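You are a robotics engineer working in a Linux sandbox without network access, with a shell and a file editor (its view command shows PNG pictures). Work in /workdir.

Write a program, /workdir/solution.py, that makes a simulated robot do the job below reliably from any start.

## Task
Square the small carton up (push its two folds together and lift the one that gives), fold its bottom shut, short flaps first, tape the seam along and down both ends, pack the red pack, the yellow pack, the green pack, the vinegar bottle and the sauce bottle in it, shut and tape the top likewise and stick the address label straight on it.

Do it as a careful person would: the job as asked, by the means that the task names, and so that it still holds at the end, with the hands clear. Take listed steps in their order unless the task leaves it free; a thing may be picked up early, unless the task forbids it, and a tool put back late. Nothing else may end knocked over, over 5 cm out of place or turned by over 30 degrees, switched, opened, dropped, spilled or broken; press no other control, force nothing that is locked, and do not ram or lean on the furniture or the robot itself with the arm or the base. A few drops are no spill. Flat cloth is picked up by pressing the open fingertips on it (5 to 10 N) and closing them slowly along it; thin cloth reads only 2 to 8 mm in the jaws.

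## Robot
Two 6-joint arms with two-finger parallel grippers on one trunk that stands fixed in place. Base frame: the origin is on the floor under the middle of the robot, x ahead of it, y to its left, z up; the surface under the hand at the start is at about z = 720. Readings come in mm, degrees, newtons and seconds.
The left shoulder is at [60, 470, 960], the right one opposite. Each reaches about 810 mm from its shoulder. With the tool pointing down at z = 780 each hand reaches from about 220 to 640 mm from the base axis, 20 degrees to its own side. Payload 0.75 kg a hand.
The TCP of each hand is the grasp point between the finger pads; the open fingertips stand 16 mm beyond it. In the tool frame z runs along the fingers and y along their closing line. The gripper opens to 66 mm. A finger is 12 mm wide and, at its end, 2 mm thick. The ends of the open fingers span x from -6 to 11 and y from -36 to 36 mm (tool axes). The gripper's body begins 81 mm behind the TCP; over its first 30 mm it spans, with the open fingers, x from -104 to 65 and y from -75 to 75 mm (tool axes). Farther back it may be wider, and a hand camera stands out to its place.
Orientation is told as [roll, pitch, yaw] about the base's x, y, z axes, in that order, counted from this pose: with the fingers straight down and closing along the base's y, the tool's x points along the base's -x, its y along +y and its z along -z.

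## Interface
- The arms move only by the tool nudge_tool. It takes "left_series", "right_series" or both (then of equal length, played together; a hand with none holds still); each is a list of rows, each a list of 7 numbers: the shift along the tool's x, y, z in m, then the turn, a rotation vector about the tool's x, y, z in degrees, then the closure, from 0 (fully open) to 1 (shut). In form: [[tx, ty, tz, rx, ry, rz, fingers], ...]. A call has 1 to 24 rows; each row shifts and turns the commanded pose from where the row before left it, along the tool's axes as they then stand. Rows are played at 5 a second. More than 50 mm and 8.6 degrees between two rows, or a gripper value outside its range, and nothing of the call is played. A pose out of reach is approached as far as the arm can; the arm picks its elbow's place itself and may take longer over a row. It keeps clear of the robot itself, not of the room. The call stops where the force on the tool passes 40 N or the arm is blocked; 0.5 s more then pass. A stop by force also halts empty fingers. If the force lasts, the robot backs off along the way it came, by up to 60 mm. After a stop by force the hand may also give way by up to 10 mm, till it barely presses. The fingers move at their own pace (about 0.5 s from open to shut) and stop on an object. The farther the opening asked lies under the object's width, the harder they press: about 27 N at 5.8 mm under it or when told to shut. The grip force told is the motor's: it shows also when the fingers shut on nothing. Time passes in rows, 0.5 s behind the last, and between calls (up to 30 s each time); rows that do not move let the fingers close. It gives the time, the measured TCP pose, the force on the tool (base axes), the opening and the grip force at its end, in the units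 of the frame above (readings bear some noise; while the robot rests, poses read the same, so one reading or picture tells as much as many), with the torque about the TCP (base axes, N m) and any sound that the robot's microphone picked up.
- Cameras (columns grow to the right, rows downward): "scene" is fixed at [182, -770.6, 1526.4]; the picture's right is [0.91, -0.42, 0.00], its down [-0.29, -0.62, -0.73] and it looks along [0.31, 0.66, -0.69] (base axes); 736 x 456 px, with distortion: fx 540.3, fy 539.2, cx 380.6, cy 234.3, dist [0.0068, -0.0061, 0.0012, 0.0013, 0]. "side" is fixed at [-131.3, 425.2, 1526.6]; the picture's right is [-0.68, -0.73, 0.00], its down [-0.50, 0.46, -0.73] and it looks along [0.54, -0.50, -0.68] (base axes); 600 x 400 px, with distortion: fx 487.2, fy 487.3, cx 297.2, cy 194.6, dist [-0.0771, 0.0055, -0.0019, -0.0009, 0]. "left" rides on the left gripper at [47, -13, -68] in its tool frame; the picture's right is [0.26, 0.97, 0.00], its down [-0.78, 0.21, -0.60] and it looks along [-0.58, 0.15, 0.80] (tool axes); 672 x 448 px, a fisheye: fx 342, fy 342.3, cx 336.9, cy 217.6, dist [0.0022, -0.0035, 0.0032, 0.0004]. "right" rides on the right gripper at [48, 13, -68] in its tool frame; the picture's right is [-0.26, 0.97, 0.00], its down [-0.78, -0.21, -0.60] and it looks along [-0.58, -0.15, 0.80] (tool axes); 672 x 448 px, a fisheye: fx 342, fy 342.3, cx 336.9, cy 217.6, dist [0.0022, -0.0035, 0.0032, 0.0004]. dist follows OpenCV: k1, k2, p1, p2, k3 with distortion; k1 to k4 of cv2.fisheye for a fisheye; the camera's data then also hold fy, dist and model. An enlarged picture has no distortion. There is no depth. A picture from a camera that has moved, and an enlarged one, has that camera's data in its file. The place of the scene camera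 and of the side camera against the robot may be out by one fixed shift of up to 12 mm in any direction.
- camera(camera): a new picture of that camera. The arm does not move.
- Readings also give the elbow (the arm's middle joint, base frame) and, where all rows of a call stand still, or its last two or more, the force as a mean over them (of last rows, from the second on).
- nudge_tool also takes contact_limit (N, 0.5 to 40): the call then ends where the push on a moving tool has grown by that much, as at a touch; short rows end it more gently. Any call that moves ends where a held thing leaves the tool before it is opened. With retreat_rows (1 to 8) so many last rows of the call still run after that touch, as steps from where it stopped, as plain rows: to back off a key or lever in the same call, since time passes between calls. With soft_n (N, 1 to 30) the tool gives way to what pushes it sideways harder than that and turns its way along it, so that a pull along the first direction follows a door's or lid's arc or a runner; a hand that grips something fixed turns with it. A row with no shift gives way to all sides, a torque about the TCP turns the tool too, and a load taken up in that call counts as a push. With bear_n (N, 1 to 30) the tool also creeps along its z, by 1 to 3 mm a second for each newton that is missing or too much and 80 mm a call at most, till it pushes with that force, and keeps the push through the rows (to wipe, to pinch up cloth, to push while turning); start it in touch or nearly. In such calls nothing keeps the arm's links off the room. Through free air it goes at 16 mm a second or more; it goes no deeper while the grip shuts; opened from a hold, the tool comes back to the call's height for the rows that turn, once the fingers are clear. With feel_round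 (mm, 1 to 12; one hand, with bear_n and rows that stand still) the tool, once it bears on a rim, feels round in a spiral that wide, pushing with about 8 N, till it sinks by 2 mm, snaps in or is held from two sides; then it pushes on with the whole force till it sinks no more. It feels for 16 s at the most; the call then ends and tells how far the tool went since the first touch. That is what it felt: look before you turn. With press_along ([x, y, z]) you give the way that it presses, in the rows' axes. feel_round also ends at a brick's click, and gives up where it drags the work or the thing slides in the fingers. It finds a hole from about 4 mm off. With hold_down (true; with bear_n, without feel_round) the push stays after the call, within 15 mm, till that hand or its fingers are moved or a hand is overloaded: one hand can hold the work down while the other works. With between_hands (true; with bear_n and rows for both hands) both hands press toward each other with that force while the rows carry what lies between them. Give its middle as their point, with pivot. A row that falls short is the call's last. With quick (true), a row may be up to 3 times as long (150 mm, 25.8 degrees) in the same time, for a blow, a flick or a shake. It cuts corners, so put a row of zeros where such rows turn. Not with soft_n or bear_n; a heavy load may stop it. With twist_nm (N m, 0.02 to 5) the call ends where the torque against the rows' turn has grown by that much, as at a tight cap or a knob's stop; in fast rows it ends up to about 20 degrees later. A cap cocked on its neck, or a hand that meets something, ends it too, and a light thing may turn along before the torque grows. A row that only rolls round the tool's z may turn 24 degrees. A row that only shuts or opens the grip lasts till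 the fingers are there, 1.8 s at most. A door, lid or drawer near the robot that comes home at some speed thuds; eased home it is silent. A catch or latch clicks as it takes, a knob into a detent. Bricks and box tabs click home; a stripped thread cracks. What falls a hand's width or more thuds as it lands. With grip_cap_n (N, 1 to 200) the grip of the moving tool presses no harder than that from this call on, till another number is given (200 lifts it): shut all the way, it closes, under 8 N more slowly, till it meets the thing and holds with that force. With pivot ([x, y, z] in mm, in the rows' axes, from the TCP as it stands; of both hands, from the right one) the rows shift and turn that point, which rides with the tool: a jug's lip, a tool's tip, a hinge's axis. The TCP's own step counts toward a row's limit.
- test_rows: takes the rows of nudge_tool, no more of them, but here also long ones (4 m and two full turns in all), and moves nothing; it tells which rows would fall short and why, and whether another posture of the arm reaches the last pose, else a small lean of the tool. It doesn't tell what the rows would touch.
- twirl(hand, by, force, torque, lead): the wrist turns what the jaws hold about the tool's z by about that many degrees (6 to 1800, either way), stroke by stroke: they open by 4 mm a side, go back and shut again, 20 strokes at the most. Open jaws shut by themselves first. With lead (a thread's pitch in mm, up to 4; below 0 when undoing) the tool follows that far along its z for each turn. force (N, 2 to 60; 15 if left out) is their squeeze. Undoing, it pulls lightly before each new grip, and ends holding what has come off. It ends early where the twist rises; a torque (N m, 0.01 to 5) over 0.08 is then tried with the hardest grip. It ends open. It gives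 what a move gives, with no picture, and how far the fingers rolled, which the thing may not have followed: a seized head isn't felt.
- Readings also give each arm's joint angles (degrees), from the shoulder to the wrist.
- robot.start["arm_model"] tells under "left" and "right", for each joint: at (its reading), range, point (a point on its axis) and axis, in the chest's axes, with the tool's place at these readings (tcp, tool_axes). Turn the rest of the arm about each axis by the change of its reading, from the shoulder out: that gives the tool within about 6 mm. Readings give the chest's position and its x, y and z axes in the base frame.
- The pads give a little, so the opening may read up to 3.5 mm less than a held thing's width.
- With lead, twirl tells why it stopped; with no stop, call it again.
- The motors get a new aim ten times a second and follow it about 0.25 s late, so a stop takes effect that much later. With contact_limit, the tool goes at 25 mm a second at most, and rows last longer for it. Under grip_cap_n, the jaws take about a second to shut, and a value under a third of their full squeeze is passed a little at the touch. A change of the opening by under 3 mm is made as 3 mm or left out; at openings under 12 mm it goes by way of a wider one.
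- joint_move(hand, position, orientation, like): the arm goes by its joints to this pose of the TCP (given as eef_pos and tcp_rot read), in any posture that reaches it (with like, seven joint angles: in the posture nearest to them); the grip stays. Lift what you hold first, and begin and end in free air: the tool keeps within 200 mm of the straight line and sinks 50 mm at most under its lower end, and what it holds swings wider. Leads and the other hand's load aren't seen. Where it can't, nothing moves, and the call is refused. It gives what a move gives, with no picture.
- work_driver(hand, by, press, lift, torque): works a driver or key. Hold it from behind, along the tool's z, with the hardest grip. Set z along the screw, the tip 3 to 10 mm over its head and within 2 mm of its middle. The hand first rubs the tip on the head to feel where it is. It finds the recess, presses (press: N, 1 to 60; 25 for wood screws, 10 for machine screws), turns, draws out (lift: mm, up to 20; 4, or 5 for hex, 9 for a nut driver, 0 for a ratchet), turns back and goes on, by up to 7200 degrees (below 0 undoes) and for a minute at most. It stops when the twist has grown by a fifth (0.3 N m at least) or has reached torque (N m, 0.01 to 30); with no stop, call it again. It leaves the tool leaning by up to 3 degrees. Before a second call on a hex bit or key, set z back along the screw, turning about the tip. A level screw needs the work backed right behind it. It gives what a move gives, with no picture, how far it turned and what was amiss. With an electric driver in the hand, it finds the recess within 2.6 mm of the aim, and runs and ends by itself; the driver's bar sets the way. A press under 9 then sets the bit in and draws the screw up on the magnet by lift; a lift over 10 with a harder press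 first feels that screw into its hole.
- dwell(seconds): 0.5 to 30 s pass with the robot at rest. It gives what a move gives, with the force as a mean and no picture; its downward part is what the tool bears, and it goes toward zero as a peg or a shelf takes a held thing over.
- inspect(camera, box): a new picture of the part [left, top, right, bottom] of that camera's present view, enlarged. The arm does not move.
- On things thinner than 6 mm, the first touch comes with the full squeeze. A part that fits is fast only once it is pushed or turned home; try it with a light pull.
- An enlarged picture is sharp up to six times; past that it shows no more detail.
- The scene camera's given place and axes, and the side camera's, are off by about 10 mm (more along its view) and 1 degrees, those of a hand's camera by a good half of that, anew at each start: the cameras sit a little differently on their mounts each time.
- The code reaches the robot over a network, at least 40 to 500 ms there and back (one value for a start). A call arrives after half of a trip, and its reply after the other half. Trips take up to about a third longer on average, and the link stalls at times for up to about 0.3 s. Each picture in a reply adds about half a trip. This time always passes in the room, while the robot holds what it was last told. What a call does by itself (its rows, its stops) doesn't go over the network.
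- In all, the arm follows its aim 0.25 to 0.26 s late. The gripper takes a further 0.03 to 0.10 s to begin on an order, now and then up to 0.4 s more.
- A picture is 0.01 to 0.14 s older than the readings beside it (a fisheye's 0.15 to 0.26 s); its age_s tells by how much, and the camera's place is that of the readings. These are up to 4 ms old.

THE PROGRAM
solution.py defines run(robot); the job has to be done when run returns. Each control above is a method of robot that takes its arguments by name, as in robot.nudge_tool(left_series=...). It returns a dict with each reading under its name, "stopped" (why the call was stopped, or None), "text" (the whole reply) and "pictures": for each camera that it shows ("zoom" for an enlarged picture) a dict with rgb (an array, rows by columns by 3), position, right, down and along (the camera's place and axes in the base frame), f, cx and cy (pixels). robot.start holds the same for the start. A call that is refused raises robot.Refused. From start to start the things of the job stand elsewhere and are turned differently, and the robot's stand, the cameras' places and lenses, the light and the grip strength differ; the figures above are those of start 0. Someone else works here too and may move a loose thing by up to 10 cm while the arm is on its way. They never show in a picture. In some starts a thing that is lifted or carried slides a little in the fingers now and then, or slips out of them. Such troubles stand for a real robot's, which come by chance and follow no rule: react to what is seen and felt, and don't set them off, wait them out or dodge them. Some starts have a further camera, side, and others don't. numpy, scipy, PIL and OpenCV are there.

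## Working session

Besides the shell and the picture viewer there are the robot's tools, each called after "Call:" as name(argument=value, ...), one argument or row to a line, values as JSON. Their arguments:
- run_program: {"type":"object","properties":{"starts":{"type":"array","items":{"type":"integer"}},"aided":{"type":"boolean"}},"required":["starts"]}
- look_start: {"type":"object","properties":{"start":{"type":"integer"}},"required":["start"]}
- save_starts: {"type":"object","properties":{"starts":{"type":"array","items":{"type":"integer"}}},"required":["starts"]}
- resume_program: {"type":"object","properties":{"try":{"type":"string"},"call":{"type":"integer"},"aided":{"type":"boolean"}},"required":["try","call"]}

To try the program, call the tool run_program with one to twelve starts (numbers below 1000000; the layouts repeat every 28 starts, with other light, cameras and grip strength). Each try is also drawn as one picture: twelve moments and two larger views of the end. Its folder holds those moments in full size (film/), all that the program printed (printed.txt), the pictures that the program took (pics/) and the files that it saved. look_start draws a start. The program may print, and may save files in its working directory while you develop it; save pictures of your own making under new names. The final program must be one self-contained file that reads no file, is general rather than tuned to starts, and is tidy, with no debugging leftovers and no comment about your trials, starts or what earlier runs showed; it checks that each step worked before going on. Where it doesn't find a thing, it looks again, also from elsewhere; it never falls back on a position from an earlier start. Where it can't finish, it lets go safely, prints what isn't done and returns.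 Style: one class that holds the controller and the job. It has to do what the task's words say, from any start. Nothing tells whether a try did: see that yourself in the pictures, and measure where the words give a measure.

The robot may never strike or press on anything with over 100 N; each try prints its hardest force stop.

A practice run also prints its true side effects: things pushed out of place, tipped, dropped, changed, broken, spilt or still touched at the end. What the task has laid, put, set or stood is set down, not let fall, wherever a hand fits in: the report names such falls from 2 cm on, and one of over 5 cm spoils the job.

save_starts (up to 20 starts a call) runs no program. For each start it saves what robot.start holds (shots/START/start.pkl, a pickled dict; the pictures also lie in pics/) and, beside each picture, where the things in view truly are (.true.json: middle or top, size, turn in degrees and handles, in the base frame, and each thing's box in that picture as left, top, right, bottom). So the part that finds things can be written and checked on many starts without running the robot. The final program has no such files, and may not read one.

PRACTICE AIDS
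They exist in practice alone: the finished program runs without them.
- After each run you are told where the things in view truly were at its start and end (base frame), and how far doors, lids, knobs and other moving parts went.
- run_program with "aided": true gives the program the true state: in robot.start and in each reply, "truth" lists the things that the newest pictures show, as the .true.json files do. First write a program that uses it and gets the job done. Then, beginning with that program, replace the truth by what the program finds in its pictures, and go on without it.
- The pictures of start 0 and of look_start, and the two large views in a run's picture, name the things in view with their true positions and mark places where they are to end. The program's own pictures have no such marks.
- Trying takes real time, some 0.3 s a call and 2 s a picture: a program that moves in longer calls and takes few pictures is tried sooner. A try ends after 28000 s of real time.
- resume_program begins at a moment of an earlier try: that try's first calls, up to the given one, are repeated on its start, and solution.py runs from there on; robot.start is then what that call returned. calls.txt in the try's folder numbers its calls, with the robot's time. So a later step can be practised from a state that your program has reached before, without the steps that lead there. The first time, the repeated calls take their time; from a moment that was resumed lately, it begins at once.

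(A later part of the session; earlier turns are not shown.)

```bash
cd /workdir; cat src/m_job.py src/m_tape.py src/m_hold.py src/m_find.py dv.py
```

```text
    # ------------------------------------------------------------------ the job

    def survey(self):
        """Looks over the table with both hand cameras, calibrates the arms from the pictures and finds the things."""
        views = []
        for postures in SURVEY:
            self.swing(dict(zip(HANDS, np.array(postures, float))))
            self.drive({h: [self.goal[h]] for h in HANDS})
            views += self.photos(*HANDS)
        if self.calibrate(views) < 200:
            raise Trouble('the cameras show too little to calibrate the arms')
        for view in views:
            view['image'] = past_fingers(view)
        self.find_all(views)

    def steps(self):
        """The parts of the job, and the things that each needs to look for anew if it has to be tried again."""
        return [('finding the things', self.survey, ()),
                ('squaring the carton up', self.square_up, ('flat carton', 'box')),
                ('standing it bottom up', lambda: self.stand_box(-1), ('box',)),
                ('folding the bottom', self.fold_flaps, ('box',)),
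                ('taping the bottom', self.tape_seam, ('box', 'gun')),
                ('turning the carton upright', lambda: self.stand_box(1), ('box',)),
                *((f'packing the {name}', lambda name=name: self.pack(name), ('box', name)) for name in STOWAGE),
                ('folding the top', self.fold_flaps, ('box',)),
                ('taping the top', self.tape_seam, ('box', 'gun')),
                ('sticking the label on', self.stick_label, ('box',)),
                ('drawing the hands clear', self.rest, ())]

    def attempt(self, title, step, needs):
        """Does a step; if it fails, lets go, looks again and tries anew. False if that is no use."""
        for again in range(4):
            try:
                for name in needs if again else ():
                    if name in self.things:
                        self.look_for(name, *LOOKERS.get(name, ['left']))
                step()
                return True
            except (Trouble, self.robot.Refused) as trouble:
                print(f'Trouble in {title}: {trouble}')
                self.let_go()
        return False

    def work(self):
        steps = self.steps()
        while steps and self.attempt(*steps[0]):
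            del steps[0]
        print('Not done: ' + ', '.join(title for title, _, _ in steps) if steps else 'The carton is packed and labelled.')
    # ------------------------------------------------------------------ taping

    @staticmethod
    def gun_grip(lean):
        """Tool pose in the gun's frame. The gun's weight turns it in the jaws till its tail rests on the hand."""
        return pose((-42, -17, 25), axes((sin(lean), 0, -cos(lean)), y=-Y))

    @staticmethod
    def gun_on_box(way):
        """Poses of the gun in the box's level frame along rows of the roller's way."""
        way = np.asarray(way, float)
        return touching(np.outer(way[:, 0], X) + np.outer(way[:, 1], Z), rot(Y, way[:, 2]) @ rot(X, 90), ROLLER)

    @staticmethod
    def side_hold():
        """The left hand on the far flap, clear of the gun."""
        inward = rot(Z, -58) @ X
        return touching((-15, 58, 70), axes(inward * tan(53) - Z, x=inward), END_TIP)

    def take_gun(self):
        """Picks the gun up with the right hand."""
        gun = self.hover('gun', {'right': pose(70 * Z) @ self.gun_grip(48)}, OPENING)
        self.settle({'right': gun @ self.gun_grip(48)})
        self.seize('right', 'gun', self.gun_grip(52), GUN_POINTS, (16, 28))
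        self.load['right'] = (3.7, place(inv(self.gun_grip(52)), (30, -5, 29)))
        self.shift({'right': 40 * Z}, step=6)
        self.shift({'right': 60 * Z}, step=15)

    def roll_tape(self, box, way, until=None):
        """Runs the roller along a part of its way, or till a sound comes, and returns what was heard.

        The left hand takes half of the thrust. Where the roller sinks in farther than planned, the way
        is shifted, so that the push stays the same.
        """
        grip, self.heard = self.taken['right'][2], ''
        roller = pose(place(inv(grip), ROLLER))
        for stop in way:
            force, gun = box[:3, :3] @ [stop[3], 0, stop[4]], box @ self.gun_on_box([stop])[0]
            inward = force / max(length(force), 5)
            self.sunk *= force.any()
            target = pose(self.sunk * inward + GUN_GIVE * (force @ gun[:3, 1]) * gun[:3, 1]) @ gun @ grip @ roller
            start = self.wanted('right') @ roller
            rows = max(3, int(gap(start, target)[0] / (7 if force.any() else 16)))
            self.follow({'right': between(start, target, rows) @ inv(roller), 'left': [self.wanted('left')] * rows},
                        push={'right': (force, roller[:3, 3]), 'left': (-20 * Z - force * [0.5, 0.5, 0], TIP)})
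            if length(force) > 5:
                self.sunk = np.clip(self.sunk + 0.7 * (self.tool('right') @ roller - target)[:3, 3] @ inward, -12, 12)
            self.gunnote((np.array(stop), round(self.sunk)), box, grip)
            if until and until in self.heard:
                break
        return self.heard

    def sight_gun(self):
        """The left hand's camera, which looks along the seam, shows how the gun has shifted in the jaws."""
        name, home, grip = self.taken['right']
        T, _, support = self.fit(name, self.photos('left'), self.tool('right') @ inv(grip), 0, (6, 1, 8, 1, 5, 0.5))
        print('   grip %.2f'%support,place(grip@inv(self.tool('right'))@T,ROLLER)-ROLLER,rotvec((grip@inv(self.tool('right'))@T)[:3,:3]))
        if support > 0.08:
            self.taken['right'] = (name, home, inv(T) @ self.tool('right'))

    def start_tape(self, box):
        """Presses the roller on the right end, under the seam, till the tape sticks there."""
        self.travel({'right': box @ self.gun_on_box(TAPE_WAY['show'])[0] @ self.taken['right'][2]})
        for _ in range(3):
            self.roll_tape(box, TAPE_WAY['show'][1:])
            self.sight_gun()
            if 'rip' in self.roll_tape(box, TAPE_WAY['stick'], until='rip'):
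                return
            self.roll_tape(box, TAPE_WAY['stick'][:1])
        self.note_flaps(87, 52)
        raise Trouble('the tape does not stick')

    def tape_seam(self):
        """Holds the long flaps shut and tapes up one end, along the seam and down the other end.

        The tape rips off its roll as long as it sticks, and snaps when the gun is tipped onto its blade.
        """
        self.bring_to_station()
        self.take_gun()
        box = self.shut_flaps()
        self.start_tape(box)
        first_end = self.roll_tape(box, TAPE_WAY['up'])
        seam = self.roll_tape(box, TAPE_WAY['along'])
        self.shift({'left': 8 * Z}, rows=4, push={'left': NO_PUSH})
        self.shift({'left': 30 * Z}, opening={'left': 16})
        self.travel({'left': pose(35 * Z) @ box @ self.side_hold()})
        self.move({'left': box @ self.side_hold()}, rows=5)
        self.move({'left': box @ self.side_hold()}, rows=3, push={'left': (-20 * Z, TIP)})
        seam += self.roll_tape(box, TAPE_WAY['on'])
        second_end = self.roll_tape(box, TAPE_WAY['down'])
        self.roll_tape(box, TAPE_WAY['cut'], until='snap')
        self.roll_tape(box, TAPE_WAY['off'])
        self.shift({'left': 8 * Z}, rows=4, push={'left': NO_PUSH})
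        self.shift({'left': 50 * Z})
        self.rest('left')
        for T in self.gun_on_box(TAPE_WAY['back']):
            self.move({'right': box @ T @ self.taken['right'][2]}, free=True)
        self.put_back('right')
        unbroken = all('rip' in heard and 'snap' not in heard for heard in (first_end, seam, second_end))
        if not (self.is_taped(self.look_for('box', *HANDS)) and unbroken):
            self.note_flaps(87, 52)
            raise Trouble('the tape does not lie along the seam and down both ends')

    def is_taped(self, views):
        box, shares = self.frame('box'), []
        for way, normal in ((((-100, 0, 70), (100, 0, 70)), Z), (((-112, 0, 62), (-112, 0, 38)), -X),
                            (((112, 0, 62), (112, 0, 38)), X)):
            points = place(box, along([way], 4)[0])
            facing = [view for view in views if unit(view['pose'][:3, 3] - points[0]) @ box[:3, :3] @ normal > 0.15]
            shares += [np.mean(vote(likeness(seen_at(facing, points), 'tape')) > 0.2)] if facing else []
        print('taped',shares)
        return min(shares) > 0.7
    # ------------------------------------------------------------------ holding things

    def seize(self, hand, name, grip, points, widths):
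        """Shuts a hand on a thing. `grip` is the tool's pose in its frame; the jaws have to stop within `widths`."""
        self.drive({hand: [self.goal[hand]] * 5}, opening={hand: 0})
        self.note(('gripped', name, self.reply[hand + '_width']), [hand])
        if not widths[0] <= self.reply[hand + '_width'] <= widths[1]:
            self.drive({hand: [self.goal[hand]] * 4}, opening={hand: 36})
            raise Trouble(f'the {name} is not in the jaws')
        self.taken[hand], self.held[hand] = (name, self.things.pop(name), grip), place(inv(grip), points)

    def put(self, hand, spot, height):
        """Brings what a hand holds down to a spot from a height, sets it down and draws the hand up again."""
        name, _, grip = self.taken[hand]
        self.travel({hand: pose(height * Z) @ spot @ grip})
        self.settle({hand: pose(height * Z) @ spot @ grip})
        self.inhand(hand)
        target = spot @ grip
        self.move({hand: pose(10 * Z) @ target}, step=14, free=True)
        self.settle({hand: pose(8 * Z) @ target})
        self.move({hand: pose(-Z) @ target}, rows=4)
        self.note('down', [hand])
        if self.load[hand][0]:
            self.load[hand] = NO_LOAD
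            self.move({hand: target}, rows=2)
        self.drive({hand: [self.goal[hand]] * 4}, opening={hand: OPENING if name == 'gun' else 34})
        self.forget(hand, spot)
        self.move({hand: pose(24 * Z) @ target}, step=8)
        self.move({hand: pose(max(60, height - 90) * Z) @ target}, step=20, free=True)

    def forget(self, hand, spot):
        """Notes that what a hand held is now at a spot."""
        self.things[self.taken.pop(hand)[0]] = spot
        self.load[hand], self.held[hand] = NO_LOAD, np.zeros((0, 3))

    def put_back(self, hand):
        self.put(hand, self.taken[hand][1], 60)

    def let_go(self):
        """Ends all pushing, draws the hands back and sets down what they hold."""
        steps = [lambda: self.move({h: self.tool(h) for h in HANDS}, rows=3, push=dict.fromkeys(HANDS, NO_PUSH))]
        steps += [lambda h=h: self.draw_back(h) for h in HANDS]
        steps += [lambda h=h: self.put_back(h) for h in self.taken] + [lambda h=h: self.rest(h) for h in HANDS]
        for step in steps:
            try:
                step()
            except (Trouble, self.robot.Refused) as trouble:
                print('While letting go:', trouble)

    def draw_back(self, hand):
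        """Takes a hand out of close quarters by the straight way that gives most room."""
        T, bend = self.wanted(hand), np.sign(self.goal[hand][4])
        ways = [inverse(hand, between(T, pose(far * unit(way)) @ T, 8), bend)
                for far in (70, 35) for way in (Z - T[:3, 2], Z, -T[:3, 2], Z + SIDE[hand] * Y, Z - X)]
        ways = [way for way in ways if joint_room(way) > -8]
        if ways:
            self.drive({hand: max(ways, key=lambda way: self.clearance({hand: way}, self.obstacles()).clip(max=25).sum())})
    # ------------------------------------------------------------------ finding things

    def model(self, name, changes=np.zeros(9)):
        if name != 'box':
            return MODELS[name]
        return box_model(self.shear + changes[0], self.flaps + changes[1:].reshape(2, 4))

    def fit(self, name, views, guess, slack, spread=None):
        """A thing's pose near a guess, the changes to its shape, and the support that the pictures give them.

        The thing may shift and turn on the table by about `slack`, or else by `spread` along and about its own axes.
        """
        def placed(numbers):
            return guess @ pose(numbers[:3], rot(numbers[3:6]))

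        def shape(numbers):
            return [(colour, place(placed(numbers), part)) for colour, part in self.model(name, numbers[6:])]

        up, loose = np.abs(guess[2, :3]).round(), np.zeros(9)
        if spread is None:
            spread = np.r_[slack * (1 - up) + 2 * up, slack / 2 * up * (name not in BOTTLES)]
        if name == 'box':
            loose = np.r_[5 * (self.flaps.max() < 30), np.interp(self.flaps.ravel(), [20, 50, 80, 89], [2, 8, 4, 0])]
        corners = np.concatenate([part for _, part in shape(np.zeros(15))])
        numbers, support = fit_outline(best_views(views, corners), shape, np.r_[spread, loose])
        return placed(numbers), numbers[6:], support

    def adopt(self, name, T, changes, support):
        """Believes a fit if the pictures support it well enough."""
        if support < LEAST_SUPPORT[name]:
            return False
        self.things[name] = T
        if name == 'box':
            self.shear, self.flaps = self.shear + changes[0], self.flaps + changes[1:].reshape(2, 4)
        if name in ATTACHED:
            self.things[ATTACHED[name][0]] = T @ pose(ATTACHED[name][1])
        return True

    def find(self, name, views, middle, reach):
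        """Searches pictures for a thing within a reach (x, y) of a place, and where it was last seen."""
        if name == 'box':
            return self.find_box(views, reach)
        last = self.things.get(name, level(*middle, TABLE + STANDS_AT.get(name, 0), 0))
        guesses = candidates(views, MODELS[name], last[2, 3], middle, reach, YAWS[name])
        if name in self.things:
            period = ALIKE_AT.get(name, 360)
            guesses = [last] + [T @ level(0, 0, 0, period * round((yaw_of(last) - yaw_of(T)) / period)) for T in guesses]
        return self.adopt(name, *likeliest([self.fit(name, views, T, 5) for T in guesses], name in self.things))

    def find_box(self, views, reach):
        """Searches for the box, lying or standing in any of the ways that it may now."""
        box, fits = self.things['box'], []
        for roll in self.rolls:
            turned_box = self.box_way(box, (*box[:2, 3], yaw_of(box)), roll, 2)[1][-1]
            R = rot(Z, -yaw_of(box)) @ turned_box[:3, :3]
            bulk = [('card', self.box_points(999) @ R.T * [1, 1, 0.3])]
            guesses = candidates(views, bulk, turned_box[2, 3], box[:2, 3], reach, yaw_of(box) + np.arange(-40, 41, 4), 3)
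            fits += [self.fit('box', views, T, 9) for T in [turned_box, *(guesses @ pose(R=R))]]
        return self.adopt('box', *likeliest(fits, len(self.rolls) == 1))

    def look_for(self, name, *hands, about=None):
        """Looks for a thing where it was last seen, from one side after another. Returns the pictures that show it."""
        size, middle = self.shapes[name]
        target, views = place(self.things[name], middle) if about is None else about, []
        for turn, height, far in ((0, 50, 1), (50, 65, 1.1), (-40, 60, 1.25), (20, 78, 1.4)):
            views += self.look(target, far * (190 + 0.6 * max(size)), {h: SIDE[h] * (92 + turn) for h in hands}, height)
            if len(views) > 1 and self.find(name, views[-3:], target[:2], (130 * far, 130 * far)):
                return views[-3:]
        raise Trouble(f'the {name} is not to be seen')

    def confirm(self, name, *hands):
        """Corrects a thing's place from where the hands are. In doubt it is looked at from farther off."""
        last, postures, openings = self.things[name], {h: self.goal[h] for h in hands}, dict(self.opening)
        if self.find(name, self.photos(*hands), last[:2, 3], (110, 110)) and near(last, self.things[name]):
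            return
        self.things[name] = last
        self.look_for(name, *hands)
        if not near(last, self.things[name]):
            raise Trouble(f'the {name} has been moved')
        self.travel(postures, openings)

    def find_table_edge(self, views):
        """The line where the grey floor ends and the coloured table begins."""
        x, y = np.arange(80, 520, 2.0), np.arange(-550, 300, 10.0)
        rgb = seen_at(views, np.stack(np.meshgrid(x, y, [TABLE], indexing='ij'), axis=-1)[:, :, 0])
        rise = ndimage.gaussian_filter1d(vote(np.tanh((rgb[..., 0] - 1.3 * rgb[..., 2]) / 15)), 4, axis=0, order=1)
        yaws = np.arange(-15, 15.1, 0.5)
        scores = np.array([ndimage.map_coordinates(rise, np.broadcast_arrays(
            (x[:, None] - x[0] - tan(yaw) * y) / 2, np.arange(len(y))), order=1).mean(1) for yaw in yaws])
        k, i = np.unravel_index(scores.argmax(), scores.shape)
        self.things['far side'] = level(x[i], 0, TABLE, yaws[k])

    def find_all(self, views):
        self.find_table_edge(views)
        regions = {'flat carton': ((430, -100), (200, 300)), 'tray': ((450, 250), (220, 280)),
                   'label': ((480, -350), (220, 280)), 'gun': ((500, -450), (220, 280)),
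                   'card': (place(self.things['far side'], (400, -270, 0))[:2], (90, 250))}
        for name in (*regions, *PACKS, *BOTTLES):
            middle, reach = regions[name] if name in regions else (self.things['tray'][:2, 3], (160, 160))
            if not self.find(name, views, middle, reach) and name != 'card':
                self.look_for(name, 'left' if middle[1] > 0 else 'right', about=np.r_[middle, TABLE + 50])
"""Dev harness around job.Packer (not part of the final program)."""
import sys,pickle,os,time,traceback
import numpy as np
np.set_printoptions(precision=1,suppress=True,linewidth=170)
import job
from job import *
def tolog(): sys.stdout=open('log.txt','w',buffering=1)
class Spy:
    """wraps the robot: counts calls, keeps truths"""
    def __init__(s,robot,n=0):
        s.r=robot; s.start=robot.start; s.Refused=robot.Refused; s.T={}; s.n=n; s.note(robot.start)
    def note(s,r):
        s.last=r
        for t in r.get('truth',[]): s.T[t['name']]=t
    def __getattr__(s,k):
        f=getattr(s.r,k)
        def g(**a):
            r=f(**a); s.n+=1; s.note(r)
            if r.get('stopped'): print('   STOP',s.n,r['stopped'][:140])
            for key in r:
                if 'approached' in key: print('   SHORT',s.n,key,r[key])
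            return r
        return g
def lv(t,z=TABLE): return level(t['centre'][0],t['centre'][1],z,t['yaw'])
def room(G):
    E=level(G[0,3]-213,G[1,3],TABLE,6.7); C=E@pose((392,235,0))
    return {'far side':E@pose((0,-G[1,3],0)),'card':C,'card top':C}
def world(T):
    W={'flat carton':lv(T['small carton'])@pose((75,0,0))}
    for n in PACKS+BOTTLES: W[n]=lv(T[n],726)
    W['tray']=lv(T['yellow pack'])@pose((40,0,0)); W['label']=lv(T['address label'],795); W['feeder']=lv(T['address label'])@pose((0,28,0))
    W['gun']=lv(T['red tape gun']) if 'red tape gun' in T else level(W['feeder'][0,3]+20,W['feeder'][1,3]-160,TABLE,12)
    return {**W,**room(W['gun'])}
MOCK=bool(os.environ.get('MOCK'))
TRUE={'flat carton':'small carton','box':'small carton','gun':'red tape gun','label':'address label'}
class Dev(Packer):
    def __init__(s,robot,state=None):
        s.V=[]; s.sounds=[]; s.heard=''; s.sunk=0.; s.first=0; s.quiet=False
        Packer.__init__(s,Spy(robot))
        if state:
            d=pickle.load(open(state,'rb')); s.robot.T={**d.pop('_T'),**s.robot.T}; s.robot.n=d.pop('_n'); s.__dict__.update(d)
            if MOCK: s.robot.r.aim=dict(s.aim)
    def save(s,name):
        d={k:v for k,v in s.__dict__.items() if k not in('robot','V') and not callable(v)}; d['reply']={k:v for k,v in s.reply.items() if k not in('pictures','truth')}
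        pickle.dump(dict(d,_T=s.robot.T,_n=s.robot.n),open(name+'.pkl','wb')); pickle.dump(s.V,open('views.pkl','wb'))
    def take(s,r):
        Packer.take(s,r); s.sounds+=[line for line in r['text'].split('\n') if line.startswith('heard')]
    def carton(s):
        T={t['name']:t for t in s.robot.last.get('truth',[])}; sh=lambda n:''.join(w[0] for w in n.split()[2:])
        c=T.get('small carton'); return ' '.join(f"{sh(n)}:{t['now']:.0f}" for n,t in sorted(T.items()) if 'now' in t and 'carton' in n and abs(t['now'])>.5 and sh(n)!='bw')+(f" c{[int(x) for x in c['centre']]} {c['yaw']:.0f} {c['tilt']}" if c else '')
    def note(s,tag,hands=HANDS,frame=None):
        if MOCK: return
        F=frame if frame is not None else s.things.get('box',s.things.get('flat carton',np.eye(4))); R=F[:3,:3].T
        print('     ',s.robot.n,tag,*[f"{h[0]} e{R@(s.tool(h)-s.wanted(h))[:3,3]} F{(R@s.reply[h+'_force']).round().astype(int)}" for h in hands],'|',s.carton(),*s.sounds); s.sounds=[]
    def gunnote(s,tag,box,grip):
        if MOCK: return
        t=s.tool('right'); R=box[:3,:3].T
        print('     ',s.robot.n,*(tag if isinstance(tag,tuple) else [tag]),"roller",place(inv(box)@t@inv(grip),ROLLER),'F',(R@s.reply['right_force']).round().astype(int),'w',s.reply['right_width'],'|',s.carton()[-22:],*s.sounds); s.sounds=[]
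    def view_of(s,hand,pic):
        v=Packer.view_of(s,hand,pic); v['n']=s.robot.n
        if not MOCK: s.V.append(dict({k:x for k,x in v.items() if k not in('rgb','image')},things=dict(s.things),flaps=s.flaps.copy(),shear=s.shear,taken=dict(s.taken),shapes=dict(s.shapes),truth={t['name']:t for t in s.robot.last.get('truth',[])},step=s.first))
        return v
    def survey(s):
        if MOCK:
            s.swing({h:np.array(q,float) for h,q in zip(HANDS,SURVEY[-1])}); s.things=world(s.robot.T)
            s.seat={h:pose([47,-13*SIDE[h],-68],axes([-.58,.15*SIDE[h],.8],x=np.array([.26*SIDE[h],.97,0]))) for h in HANDS}; return
        s.side='side' in s.robot.start['pictures']; Packer.survey(s); print('zero',*[s.zero[h] for h in HANDS])
    def calibrate(s,V):
        n=Packer.calibrate(s,V); s.V[-len(V):]=[dict(o,**{k:v[k] for k in('pose','tool','joints')}) for o,v in zip(s.V[-len(V):],V)]; print('agreeing',n); return n
    def fit(s,name,views,guess,slack,spread=None):
        if MOCK: return guess,np.zeros(9),1.
        r=Packer.fit(s,name,views,guess,slack,spread); s.lastviews=[v['n'] for v in views]; return r
    def find(s,name,*a):
        return True if MOCK else Packer.find(s,name,*a)
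    def roll_tape(s,box,way,until=None):
        r=Packer.roll_tape(s,box,way,until); return 'rip' if MOCK else r
    def is_taped(s,views):
        if MOCK: return True
        for cam,u in(('scene',112),('side',-112)):
            if cam=='scene' or s.__dict__.get('side'): zoomat(s,cam,place(s.frame('box'),(u*.6,0,40)),130)
        return Packer.is_taped(s,views)
    def adopt(s,name,T,ch,sup):
        if MOCK: return True
        old=s.things.get(name); ok=Packer.adopt(s,name,T,ch,sup); t=s.robot.T.get(TRUE.get(name,name)); out=f"   {'saw' if ok else 'MISS'} {name} {s.lastviews[-3:]} {sup:.2f} at {T[:3,3].round().astype(int)} {yaw_of(T):.0f}"
        if old is not None: out+=f" moved {(T-old)[:3,3]} {wrap(yaw_of(T)-yaw_of(old),180):.1f}"
        if t:
            c=place(T,{'box':(0,75,0),'flat carton':(-75,0,2)}.get(name,s.shapes[name][1])); out+=f" err {c-t['centre']} {0 if name in BOTTLES else wrap(yaw_of(T)-t['yaw'],180):.1f}"
        if name=='box': out+=f" sh {s.shear:.0f} {s.flaps.ravel().round().astype(int)} | {s.carton().split(' c[')[0]}"
        print(out,*s.sounds); s.sounds=[]; return ok
    def seize(s,hand,name,grip,points,widths): Packer.seize(s,hand,name,grip,points,(0,99) if MOCK else widths)
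    def inhand(s,hand):
        if not MOCK and s.taken[hand][0]!='gun': s.photos(hand); print('   inhand',s.robot.n,s.reply[hand+'_width'])
    def packed_check(s,name):
        if MOCK: return
        v=s.photos('right'); T,_,sup=s.fit(name,v,s.things[name],0,(5,5,3,0,6,4)); t=s.robot.T.get(name)
        print('   packed',name,s.robot.n,'%.2f'%sup,(inv(s.things[name])@T)[:3,3],'true',place(inv(s.frame('box')),t['centre']),t['tilt'])
    def see(s,tag,at):
        if not MOCK and tag in('hover','out','free'): s.photos('right')
        s.lab(tag,at,HANDS)
    def lab(p,tag,F,hands=('right',)):
        if MOCK: return
        if tag=='off': p.photos('right')
        t={t['name']:t for t in p.robot.last.get('truth',[])}.get('address label')
        print('     ',p.robot.n,tag,*([place(inv(F),t['centre']),'yaw',round(wrap(t['yaw']-yaw_of(F))),'tilt',t['tilt'],t['foot_top_z']] if t else []),*[f"{h[0]} e{F[:3,:3].T@(p.tool(h)-p.wanted(h))[:3,3]} w{p.reply[h+'_width']}" for h in hands],*p.sounds); p.sounds=[]
    def open_sleeve(s,st,h):
        if MOCK:
            F=s.things['flat carton']; o=s.tool; s.tool=s.wanted
            try: return Packer.open_sleeve(s,st,h)
            finally: del s.tool
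        return Packer.open_sleeve(s,st,h)
    def go(s,last=99,tries=4):
        S=s.steps()
        while s.first<min(last,len(S)):
            title,step,needs=S[s.first]; print(f'== {s.first} {title} call {s.robot.n} t {s.reply["t"]:.0f} cpu {time.process_time():.0f}'); s.save(f's{s.first}'); left=[tries]
            def counted():
                left[0]-=1
                try: step()
                except Trouble as e:
                    print('   at call',s.robot.n,'in',' < '.join(f.name for f in traceback.extract_tb(e.__traceback__)[:0:-1]))
                    if left[0]<=0: print('GIVEN UP',title,e); raise SystemExit
                    raise
            try: ok=s.attempt(title,counted,needs)
            except SystemExit: ok=False
            if not ok: print('FAILED',title); s.save('sx'); return
            s.first+=1
        print(f'== end call {s.robot.n} t {s.reply["t"]:.0f} cpu {time.process_time():.0f}'); s.save(f's{s.first}')
def guard(f):
    def run(robot):
        if not MOCK: tolog()
        try: f(robot)
        except Exception: traceback.print_exc(file=sys.stdout)
    return run
def fixedpix(pic,P):
    d=np.array(P,float)-pic['position']; z=d@pic['along']; return np.array([pic['cx']+pic['f']*(d@pic['right'])/z,pic['cy']+pic['f']*(d@pic['down'])/z]),z
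def zoomat(p,cam,P,r):
    if MOCK: return
    pic=p.__dict__.setdefault('cams',{}).get(cam)
    if pic is None: pic=p.cams[cam]=p.robot.camera(camera=cam)['pictures'][cam]
    (x,y),z=fixedpix(pic,P); k=r*pic['f']/z; H,W=pic['rgb'].shape[:2]
    p.robot.inspect(camera=cam,box=[int(max(0,x-k*1.3)),int(max(0,y-k)),int(min(W,x+k*1.3)),int(min(H,y+k))])
```

```bash
cd /workdir; cat src/m_carry.py src/m_flaps.py src/m_pack.py
```

```text
    # ------------------------------------------------------------------ carrying the box between the hands

    def upper_end(self):
        """Which end of the standing box is up: 0 for its top, 1 for its bottom."""
        return int(self.things['box'][2, 2] < 0)

    def note_flaps(self, short, long):
        """Notes the angles at which the upper flaps now stand, and the room that the box then takes."""
        self.flaps[self.upper_end()] = short, short, long, long
        top, bottom = np.interp(self.flaps[:, 2:].min(1), [20, 50, 85], [144, 122, 70])
        self.shapes['box'] = ((226, 156, top + bottom), (0, 0, (top - bottom) / 2))

    def box_points(self, spacing):
        size, middle = np.array(self.shapes['box'])
        return block_points(*np.column_stack([middle - size / 2, middle + size / 2]), spacing)

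    def box_way(self, box, goal, turn, n):
        """Level frames and box poses on the way to (x, y, yaw), rolled about u by `turn`, just clear of the table."""
        k = np.r_[0, np.linspace(0, 1, n), 1]
        start = np.r_[box[:2, 3], yaw_of(box)]
        track = start + np.outer(k, np.array(goal) - start)
        frames = pose(track * [1, 1, 0], rot(Z, track[:, 2]))
        turns = rot(X, turn * k) @ rot(Z, -start[2]) @ box[:3, :3]
        depth = -(self.box_points(999) @ np.swapaxes(turns, 1, 2))[..., 2].min(1)
        frames[:, 2, 3] = TABLE + depth + np.r_[0, [16] * n, 0]
        return frames, frames @ pose(R=turns), k

    @staticmethod
    def end_touch(hand, grip, turn, k):
        """Tool poses in the box's level frame for a hand that presses on an end wall while the box rolls."""
        lean, first, last = grip[:3]
        inward, rise = SIDE[hand] * X, 30 * (Z + (turn != 0) * rot(X, -turn) @ Z) + (hand == 'right') * 3 * Z
        R = rot(X, first + (last - first) * k) @ axes(sin(lean) * inward - cos(lean) * Z, x=-inward)
        return touching(rot(X, turn * k) @ rise - 113.5 * inward, R, END_TIP)

    def plan_carry(self, box, goal, turn):
        """The room that there is for a carry, and the best grips.

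        The left hand rolls the box on two fingertips, set aslant so that they also keep it square; the
        right one is a pivot. Both lean far out, where their rubber pads touch the card. A grip is the
        lean, the slant at the beginning and at the end, and the wrist's bend.
        """
        frames, boxes, k = self.box_way(box, goal, turn, 7)
        room = distance(place(boxes, self.box_points(30)), self.obstacles('box', 'table'))[1:].min() + 5
        slants = itertools.product((0, -30, 25), repeat=2) if turn else [(a, a) for a in (0, 20, -20, 35)]
        choices = {'left': [(lean, slant - turn / 2, slant + turn / 2) for lean in (65, 58)
                            for slant in (-15, 0, -30, 15, -45)],
                   'right': [(lean, *slant) for slant in slants for lean in (58, 64, 54)]}
        grips, own, blocks = {}, block(np.eye(4), *self.shapes['box']), self.obstacles('box')
        self.dbg={'box':round(room)}
        for hand in HANDS if room > 0 else ():
            tools = frames @ np.array([self.end_touch(hand, grip, turn, k) for grip in choices[hand]])
            points = hand_points(0 if turn and hand == 'right' else OPENING, 30)
            clear = pose(-20 * SIDE[hand] * frames[[0, -1], :3, 0] + 40 * Z) @ tools[:, [0, -1]]
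            paths = np.concatenate([clear[:, :1], tools, clear[:, 1:]], axis=1)
            scores = np.minimum([ease(hand, paths, points, blocks, bend) for bend in (1, -1)],
                                distance(place((inv(boxes) @ tools)[:, 1::3], points), [own]).min(1) + 20).T
            self.dbg[hand]=round(scores.max())
            best = np.minimum(scores, 22).argmax()
            grips[hand], room = (*choices[hand][best // 2], 1 - 2 * (best % 2)), min(room, scores.max())
        return room, grips

    def carry(self, goal, turn):
        """Takes the box between the hands, rolls it and sets it down at (x, y, yaw)."""
        room, grips = self.plan_carry(self.things['box'], goal, turn)
        print('carry', goal, turn, round(room), grips)
        if room < 2:
            raise Trouble('there is no room to turn the carton')
        openings = {'left': OPENING, 'right': 0 if turn else OPENING}
        self.travel({h: inverse(h, self.frame('box') @ pose((-20 * SIDE[h], 0, 40))
                                @ self.end_touch(h, grips[h], turn, np.zeros(())), grips[h][3]) for h in HANDS}, openings)
        self.confirm('box', *HANDS)
        frames, boxes, k = self.box_way(self.things['box'], goal, turn, 25 if turn else 13)
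        tools = {h: frames @ self.end_touch(h, grips[h], turn, k) for h in HANDS}

        def at(i, out=0.0, up=0.0):
            return {h: pose(up * Z - out * SIDE[h] * frames[i, :3, 0]) @ tools[h][i] for h in HANDS}

        def squeeze(i, force):
            return {h: (SIDE[h] * force * frames[i, :3, 0], END_TIP) for h in HANDS}

        self.move(at(0, 20), free=True)
        self.settle(at(0, 8))
        self.move(at(0), rows=3, push=squeeze(0, 2))
        self.move(at(0), rows=4, push=squeeze(0, 14))
        self.note('squeezed')
        self.rolls = sorted({0, turn})
        self.move(at(1, up=4), rows=4)
        self.note('lifted')
        for i in range(2, len(k) - 1, 6):
            self.follow({h: pose(4 * Z) @ tools[h][i:i + 6] for h in HANDS}, push=squeeze(i + 5, 14))
            self.note(i, frame=frames[i + 5])
        self.move(at(-1, up=-2), rows=6)
        self.note('down', frame=frames[-1])
        self.move(at(-1), rows=4, push=squeeze(-1, 0))
        self.move(at(-1, 20), step=7)
        self.move(at(-1, 20, 40), free=True)
        self.things['box'], self.rolls = boxes[-1], sorted({0, -turn})
        self.look_for('box', *HANDS)
        self.rolls = [0]
        if gap(self.things['box'], boxes[-1])[1] > 45:
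            raise Trouble('the carton slipped')

    def roll_box(self, turn, goal):
        """Brings the box to (x, y, yaw), rolled by a quarter or half turn, with a stop on the way where that helps."""
        box = self.things['box']
        if abs(turn) < 180 and self.plan_carry(box, goal, turn)[0] > 12:
            return self.carry(goal, turn)
        best, middle = (-np.inf,), (box[:2, 3] + goal[:2]) / 2
        stops = [np.r_[middle + (dx, dy), yaw] for dx in (0, 35, -30) for yaw in (-65, -50, -80) for dy in (0, 40, -40)]
        for stop, turns in itertools.product(stops, ((90, 90), (-90, -90)) if abs(turn) == 180 else ((turn, 0), (0, turn))):
            room = self.plan_carry(box, stop, turns[0])[0]
            if room > best[0]:
                room = min(room, self.plan_carry(self.box_way(box, stop, turns[0], 2)[1][-1], goal, turns[1])[0])
            if room > best[0]:
                best = (room, stop, turns)
            if room > 20:
                break
        self.carry(best[1], best[2][0])
        self.carry(goal, best[2][1])

    def station_room(self, frames):
        """How well the hands, the gun and the box itself fit in if the box is worked on in these level frames."""
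        frames, blocks, gunless = frames[:, None], self.obstacles('box'), self.obstacles('box', 'gun')
        feet = place(frames[:, 0], block_points((-113, 113), (-78, 78), (0, 0), 26))
        feet[..., 2] = TABLE + 12
        guns, hand = self.gun_on_box(sum(TAPE_WAY.values(), [])), hand_points(OPENING, 18)
        stowing = [pose((u, w, z), rot(Y, tilt) @ rot(Z, -90)) @ self.top_grip(name, lean, offset)
                   for name, (u, w, tilt, lean, offset) in STOWAGE.items() for z in (-64, 158)]
        ways = [(h, stroke) for h in HANDS for stroke in self.flap_strokes(h)]
        ways += [('left', [pose(50 * Z) @ T, T]) for T in (self.hold_touch(90), self.side_hold())]
        ways += [('right', guns @ self.gun_grip(52))]
        ways += [('right', stowing[k:k + 2]) for k in range(0, 10, 2) if frames[0, 0, 2, 3] < TABLE + 100]
        rooms = [ease(h, frames @ np.array(way), hand, gunless if len(way) > 9 else blocks)
                 for h, way in ways]
        return np.min(rooms + [distance(feet, self.obstacles('box', 'table')) + 4, self.inland(frames[:, 0, :3, 3]) - 72,
                               distance(place(frames @ guns, GUN_POINTS), gunless[:1] + gunless[2:]).min(1) + 14], axis=0)

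    def stations(self, height):
        """Places (x, y, yaw) to work on a box whose middle is at a height, best first, and the room at each."""
        places = np.array(list(itertools.product(range(325, 416, 15), range(-175, -54, 15), (-45, -41, -36))), float)
        rooms = self.station_room(pose(places * [1, 1, 0] + height * Z, rot(Z, places[:, 2])))
        order = np.argsort(-rooms)
        return places[order], rooms[order]

    def bring_to_station(self):
        """Shifts the standing box if it stands where the hands do not fit in."""
        for _ in range(2):
            here = self.station_room(self.frame('box')[None])[0]
            places, rooms = self.stations(self.things['box'][2, 3]) if here < 6 else (None, [0])
            print('station room',round(here),round(rooms[0]))
            if here > rooms[0] - 6:
                return
            self.roll_box(0, places[0])

    def stand_box(self, up):
        """Stands the box at the work place with its top up (1) or down (-1)."""
        top = (inv(self.frame('box')) @ self.things['box'])[:3, 2]
        turn = 90 * round(wrap(90 * up - atan(top[2], top[1])) / 90)
        size, middle = self.shapes['box']
        places, rooms = self.stations(TABLE + size[2] / 2 - up * middle[2])
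        print('station',places[0],round(rooms[0]))
        if turn:
            self.roll_box(turn, places[0])
    # ------------------------------------------------------------------ folding the flaps

    @staticmethod
    def flap_touch(hinge, inward, R, tip, angle, radius):
        """Tool pose that puts a fingertip on a flap folded by an angle, that fingertip, and the way it pushes."""
        radial, normal = sin(angle) * inward + cos(angle) * Z, cos(angle) * inward - sin(angle) * Z
        return touching(hinge + radius * radial - 2 * normal, R, tip), tip, normal

    def short_touch(self, hand, angle):
        s = SIDE[hand]
        R = axes(-Z + s * X * tan(25) - s * Y * tan(8), y=-X)
        return self.flap_touch(np.array([-110 * s, 0, 64]), s * X, R, (3, 18 * s, 16), angle, 56 - angle / 45)

    def long_touch(self, hand, angle, opening=36):
        s = SIDE[hand]
        R = axes(-Z - s * Y * tan(22) + s * X * tan(32), y=s * Y)
        return self.flap_touch(np.array([-18 * s, 75 * s, 68]), -s * Y, R, (3, opening / 2, 16), angle, 59 - angle / 13)

    @staticmethod
    def straddle(hand, roll):
        """A hand across a long flap's end: one finger lies on the short flap, the other rolls over the long one."""
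        across = sin(roll) * np.array([-sin(29), 0, cos(29)]) - cos(roll) * Y
        T = touching((75, -42, 63), axes((-cos(29), 0, -sin(29)), y=across), (3, -34, 16))
        return pose(R=rot(Z, 180 * (hand == 'left'))) @ T

    def flap_strokes(self, hand):
        """The poses that a hand goes through in folding the flaps, stroke by stroke."""
        return [[self.short_touch(hand, a)[0] for a in (-12, 45, 98)],
                [pose(90 * Z) @ self.straddle(hand, 35), *(self.straddle(hand, roll) for roll in (35, 65, 95)),
                 self.straddle(hand, 62) @ pose(-80 * Z)],
                [pose(55 * Z) @ self.long_touch(hand, 8)[0], *(self.long_touch(hand, a)[0] for a in (8, 45, 90))]]

    def fold_short_flaps(self, box):
        """Both hands crease a short flap each."""
        self.settle({h: box @ self.short_touch(h, -12)[0] for h in HANDS}, tolerance=2)
        for angle in (-4, 4, 12, 20, 28, 36, 44, 52, 60, 75, 90, 97):
            touches = {h: self.short_touch(h, angle) for h in HANDS}
            force = np.interp(angle, [0, 15, 90], [0, 6, 4])
            self.move({h: box @ t[0] for h, t in touches.items()}, rows=3,
                      push={h: (force * box[:3, :3] @ t[2], t[1]) for h, t in touches.items()})
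        self.note('short', frame=box)
        self.move({h: box @ self.short_touch(h, 45)[0] for h in HANDS}, step=10, push=dict.fromkeys(HANDS, NO_PUSH))
        self.move({h: box @ pose((-25 * SIDE[h], 0, 70)) @ self.short_touch(h, 20)[0] for h in HANDS},
                  opening=dict.fromkeys(HANDS, OPENING), free=True)

    def start_long_flaps(self, box):
        """The hands hold the short flaps down from the ends and roll the long ones half over them."""
        self.come_down({h: pose(32 * Z) @ box @ self.straddle(h, 35) for h in HANDS}, 60, OPENING)
        self.move({h: box @ self.straddle(h, 35) for h in HANDS}, rows=7, push=dict.fromkeys(HANDS, (-13 * Z, TIP)))
        for roll in (50, 62, 72, 82, 89, 95):
            inward = np.interp(roll, [50, 85], [0, 3.5]) * box[:3, 1]
            self.move({h: box @ self.straddle(h, roll) for h in HANDS}, rows=4,
                      push={h: (-SIDE[h] * inward - 14 * Z, TIP) for h in HANDS})
            if roll>70: self.note(('roll',roll), frame=box)

    def leave_straddle(self, box, hand, roll):
        self.move({hand: box @ self.straddle(hand, roll)}, rows=5, push={hand: (-6 * Z, TIP)})
        self.move({hand: pose(4 * Z) @ box @ self.straddle(hand, roll)}, rows=3, push={hand: NO_PUSH})
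        self.move({hand: self.wanted(hand) @ pose(-80 * Z)}, step=10)
        self.shift({hand: 50 * Z}, free=True)

    def fold_long_flap(self, box, hand):
        """Folds a long flap flat and stays on it. The pad bears down along the flap, so that the box stays."""
        self.come_down({hand: box @ self.long_touch(hand, 8)[0]}, 55, 36)
        angle, extra = 14.0, 0.0
        for _ in range(20):
            angle = min(angle + 9, 90)
            T, tip, normal = self.long_touch(hand, angle)
            normal = box[:3, :3] @ normal
            force = np.interp(angle, [22, 48], [0, 8]) + extra
            down = min(0.6, tan(90 - angle)) * np.cross(SIDE[hand] * box[:3, 0], normal)
            self.move({hand: box @ T}, rows=3, push={hand: (force * (normal + down), tip)})
            at = place(inv(box) @ self.tool(hand), tip)
            reached = atan(75 - SIDE[hand] * at[1], at[2] - 68) + 2
            extra = np.clip(extra + 0.7 * self.shortfall(hand, normal) @ normal, -4, 7)
            self.note(('long', round(angle), round(reached), round(extra)), [hand], frame=box)
            if reached > 82:
                break
            angle = min(angle, reached + 2)
        else:
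            raise Trouble('a long flap does not fold')
        self.follow({hand: [box @ self.long_touch(hand, 90, width)[0] for width in (30, 24, 18, 12, 12)]},
                    opening={hand: [30, 24, 18, 12, 12]}, push={hand: (-17 * Z, TIP)})

    def fold_flaps(self):
        """Folds the upper flaps, short ones first, and creases them.

        A long flap jams on short ones that have sprung back, so these are held down till it lies over them.
        One hand always holds the box down while the other folds.
        """
        self.bring_to_station()
        box = self.hover('box', {h: pose(50 * Z) @ self.short_touch(h, -12)[0] for h in HANDS}, 36)
        self.fold_short_flaps(box)
        self.start_long_flaps(box)
        for hand in HANDS:
            self.leave_straddle(box, hand, 62)
            self.note('out', frame=box)
            self.fold_long_flap(box, hand)
            self.note('flat', frame=box)
        for angle, force in ((75, 5), (60, 1), (42, 0)):
            touches = {h: self.long_touch(h, angle, 12) for h in HANDS}
            self.move({h: box @ t[0] for h, t in touches.items()}, rows=4,
                      push={h: (-force * Z, t[1]) for h, t in touches.items()})
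            self.note(angle, frame=box)
        self.move({h: self.wanted(h) @ pose(-60 * Z) for h in HANDS}, free=True)
        self.note_flaps(87, 52)
        self.look_for('box', *HANDS)
        if self.flaps[self.upper_end()].min() < 35:
            raise Trouble('a flap has sprung back')

    @staticmethod
    def hold_touch(angle, u=-30):
        """The left hand with a fingertip on each long flap."""
        return touching((u, 0, 70 + 54 * cos(angle)), axes(-Z + X * tan(42), x=-X), (9, 0, 16))

    def shut_flaps(self):
        """The left hand presses both long flaps shut and stays on them. Returns the box's level frame."""
        box = self.hover('box', {'left': pose(52 * Z) @ self.hold_touch(42)}, OPENING)
        self.settle({'left': pose(12 * Z) @ box @ self.hold_touch(42)}, tolerance=2)
        for angle, force in ((50, 2), (58, 7), (66, 11), (75, 14), (85, 17), (90, 20)):
            self.move({'left': box @ self.hold_touch(angle)}, rows=3, push={'left': (-force * Z, TIP)},
                      opening={'left': min(OPENING, 150 - 108 * sin(angle))})
        self.note_flaps(90, 90)
        return box
    # ------------------------------------------------------------------ packing

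    def top_grip(self, name, lean, offset=0, side=1):
        """Tool pose in a thing's frame, with the fingertips on a pack's header or a bottle's cap."""
        height = self.shapes[name][0][2] + (1 if name in PACKS else 3)
        return pose((-offset, 0, height), axes(-Z - X * tan(lean), x=side * X))

    def grip_room(self, hand, name, places, grip, spare=0):
        """How well a hand fits in on a thing at these places, for each way round that it can be taken."""
        turns = pose(R=rot(Z, np.arange(0, 360, 180 if name in PACKS else 30)))
        tools = np.asarray(places)[..., None, :, :] @ turns @ grip
        farther = spare * unit(tools[..., :3, 3] - [60, 470 * SIDE[hand], 800])
        paths = np.stack([tools, pose(55 * Z + farther) @ tools], axis=-3)
        return ease(hand, paths, hand_points(36, 8), self.obstacles(name)), turns

    def plan_relay(self, name):
        """The left hand's grip on a thing, and a place on the table where the right hand can take it over."""
        spots = np.array([level(x, y, TABLE, yaw) for x in range(230, 540, 20) for y in range(-80, 130, 20)
                          for yaw in (range(0, 180, 30) if name in PACKS else (0,))])
        size = np.array(self.shapes[name][0]) / 2
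        feet = place(spots, block_points((-size[0], size[0]), (-size[1], size[1]), (8, 9), 18))
        free = np.minimum(distance(feet, self.obstacles(name, 'table')) - 8, self.inland(feet).min(1) - 15)
        spots, free = spots[free > 0], free[free > 0]
        taking = self.top_grip(name, *STOWAGE[name][3:])
        free = np.minimum(free, self.grip_room('right', name, spots, taking, 20)[0].max(1))
        spots, free = spots[free > 0], free[free > 0]
        best = (-np.inf,)
        for lean, side in itertools.product((0, 15, 30), (1, -1)) if len(spots) else ():
            grip = self.top_grip(name, lean, 0, side)
            there, turns = self.grip_room('left', name, spots, grip, 10)
            here = self.grip_room('left', name, self.things[name], grip, 10)[0].max()
            score = np.minimum(np.minimum(there, free[:, None]), here)
            score = np.minimum(score, 24) + 0.02 * (np.minimum(there, 40) + free[:, None]) - lean / 8
            spot, turn = np.unravel_index(score.argmax(), score.shape)
            if score.max() > best[0]:
                best = (score.max(), grip, spots[spot] @ turns[turn])
        if best[0] < 0:
            raise Trouble(f'there is no room to hand the {name} over')
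        return best[1:]

    def pick(self, hand, name, grip):
        """Takes a thing from above and lifts it."""
        room, turns = self.grip_room(hand, name, self.things[name], grip)
        self.things[name] = self.things[name] @ turns[room.argmax()]
        thing = self.hover(name, {hand: pose(47 * Z) @ grip}, 36)
        self.settle({hand: pose(22 * Z) @ thing @ grip}, tolerance=2)
        self.settle({hand: thing @ grip})
        size, middle = np.array(self.shapes[name])
        self.seize(hand, name, grip, block_points(*np.column_stack([middle - size / 2, middle + size / 2]), 24),
                   (1.5, 9) if name in PACKS else (16, 24))
        self.shift({hand: 24 * Z}, step=6)
        self.shift({hand: 20 * Z}, step=10)

    def pack(self, name):
        """The left hand brings a thing within the right one's reach, and that stands it in the box."""
        u, w, tilt, lean, offset = STOWAGE[name]
        taking = self.top_grip(name, lean, offset)
        if self.grip_room('right', name, self.things[name], taking)[0].max() < 6:
            grip, spot = self.plan_relay(name)
            print(name, 'relay', spot[:2, 3], round(yaw_of(spot)))
            self.pick('left', name, grip)
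            self.put('left', spot, 40)
            self.rest('left')
        self.pick('right', name, taking)
        self.look_at_box('left')
        self.put('right', self.frame('box') @ pose((u, w, -64 + abs(tilt) / 3), rot(Y, tilt) @ rot(Z, -90)), 222)
        self.packed_check(name)
        del self.things[name]
        self.rest('right')

    def look_at_box(self, hand):
        views = self.look(self.things['box'][:3, 3] + 40 * Z, 340, {hand: 92 * SIDE[hand]}, 55)
        if not self.adopt('box', *self.fit('box', views, self.things['box'], 5)):
            self.look_for('box', hand)
        self.rest(hand)
```

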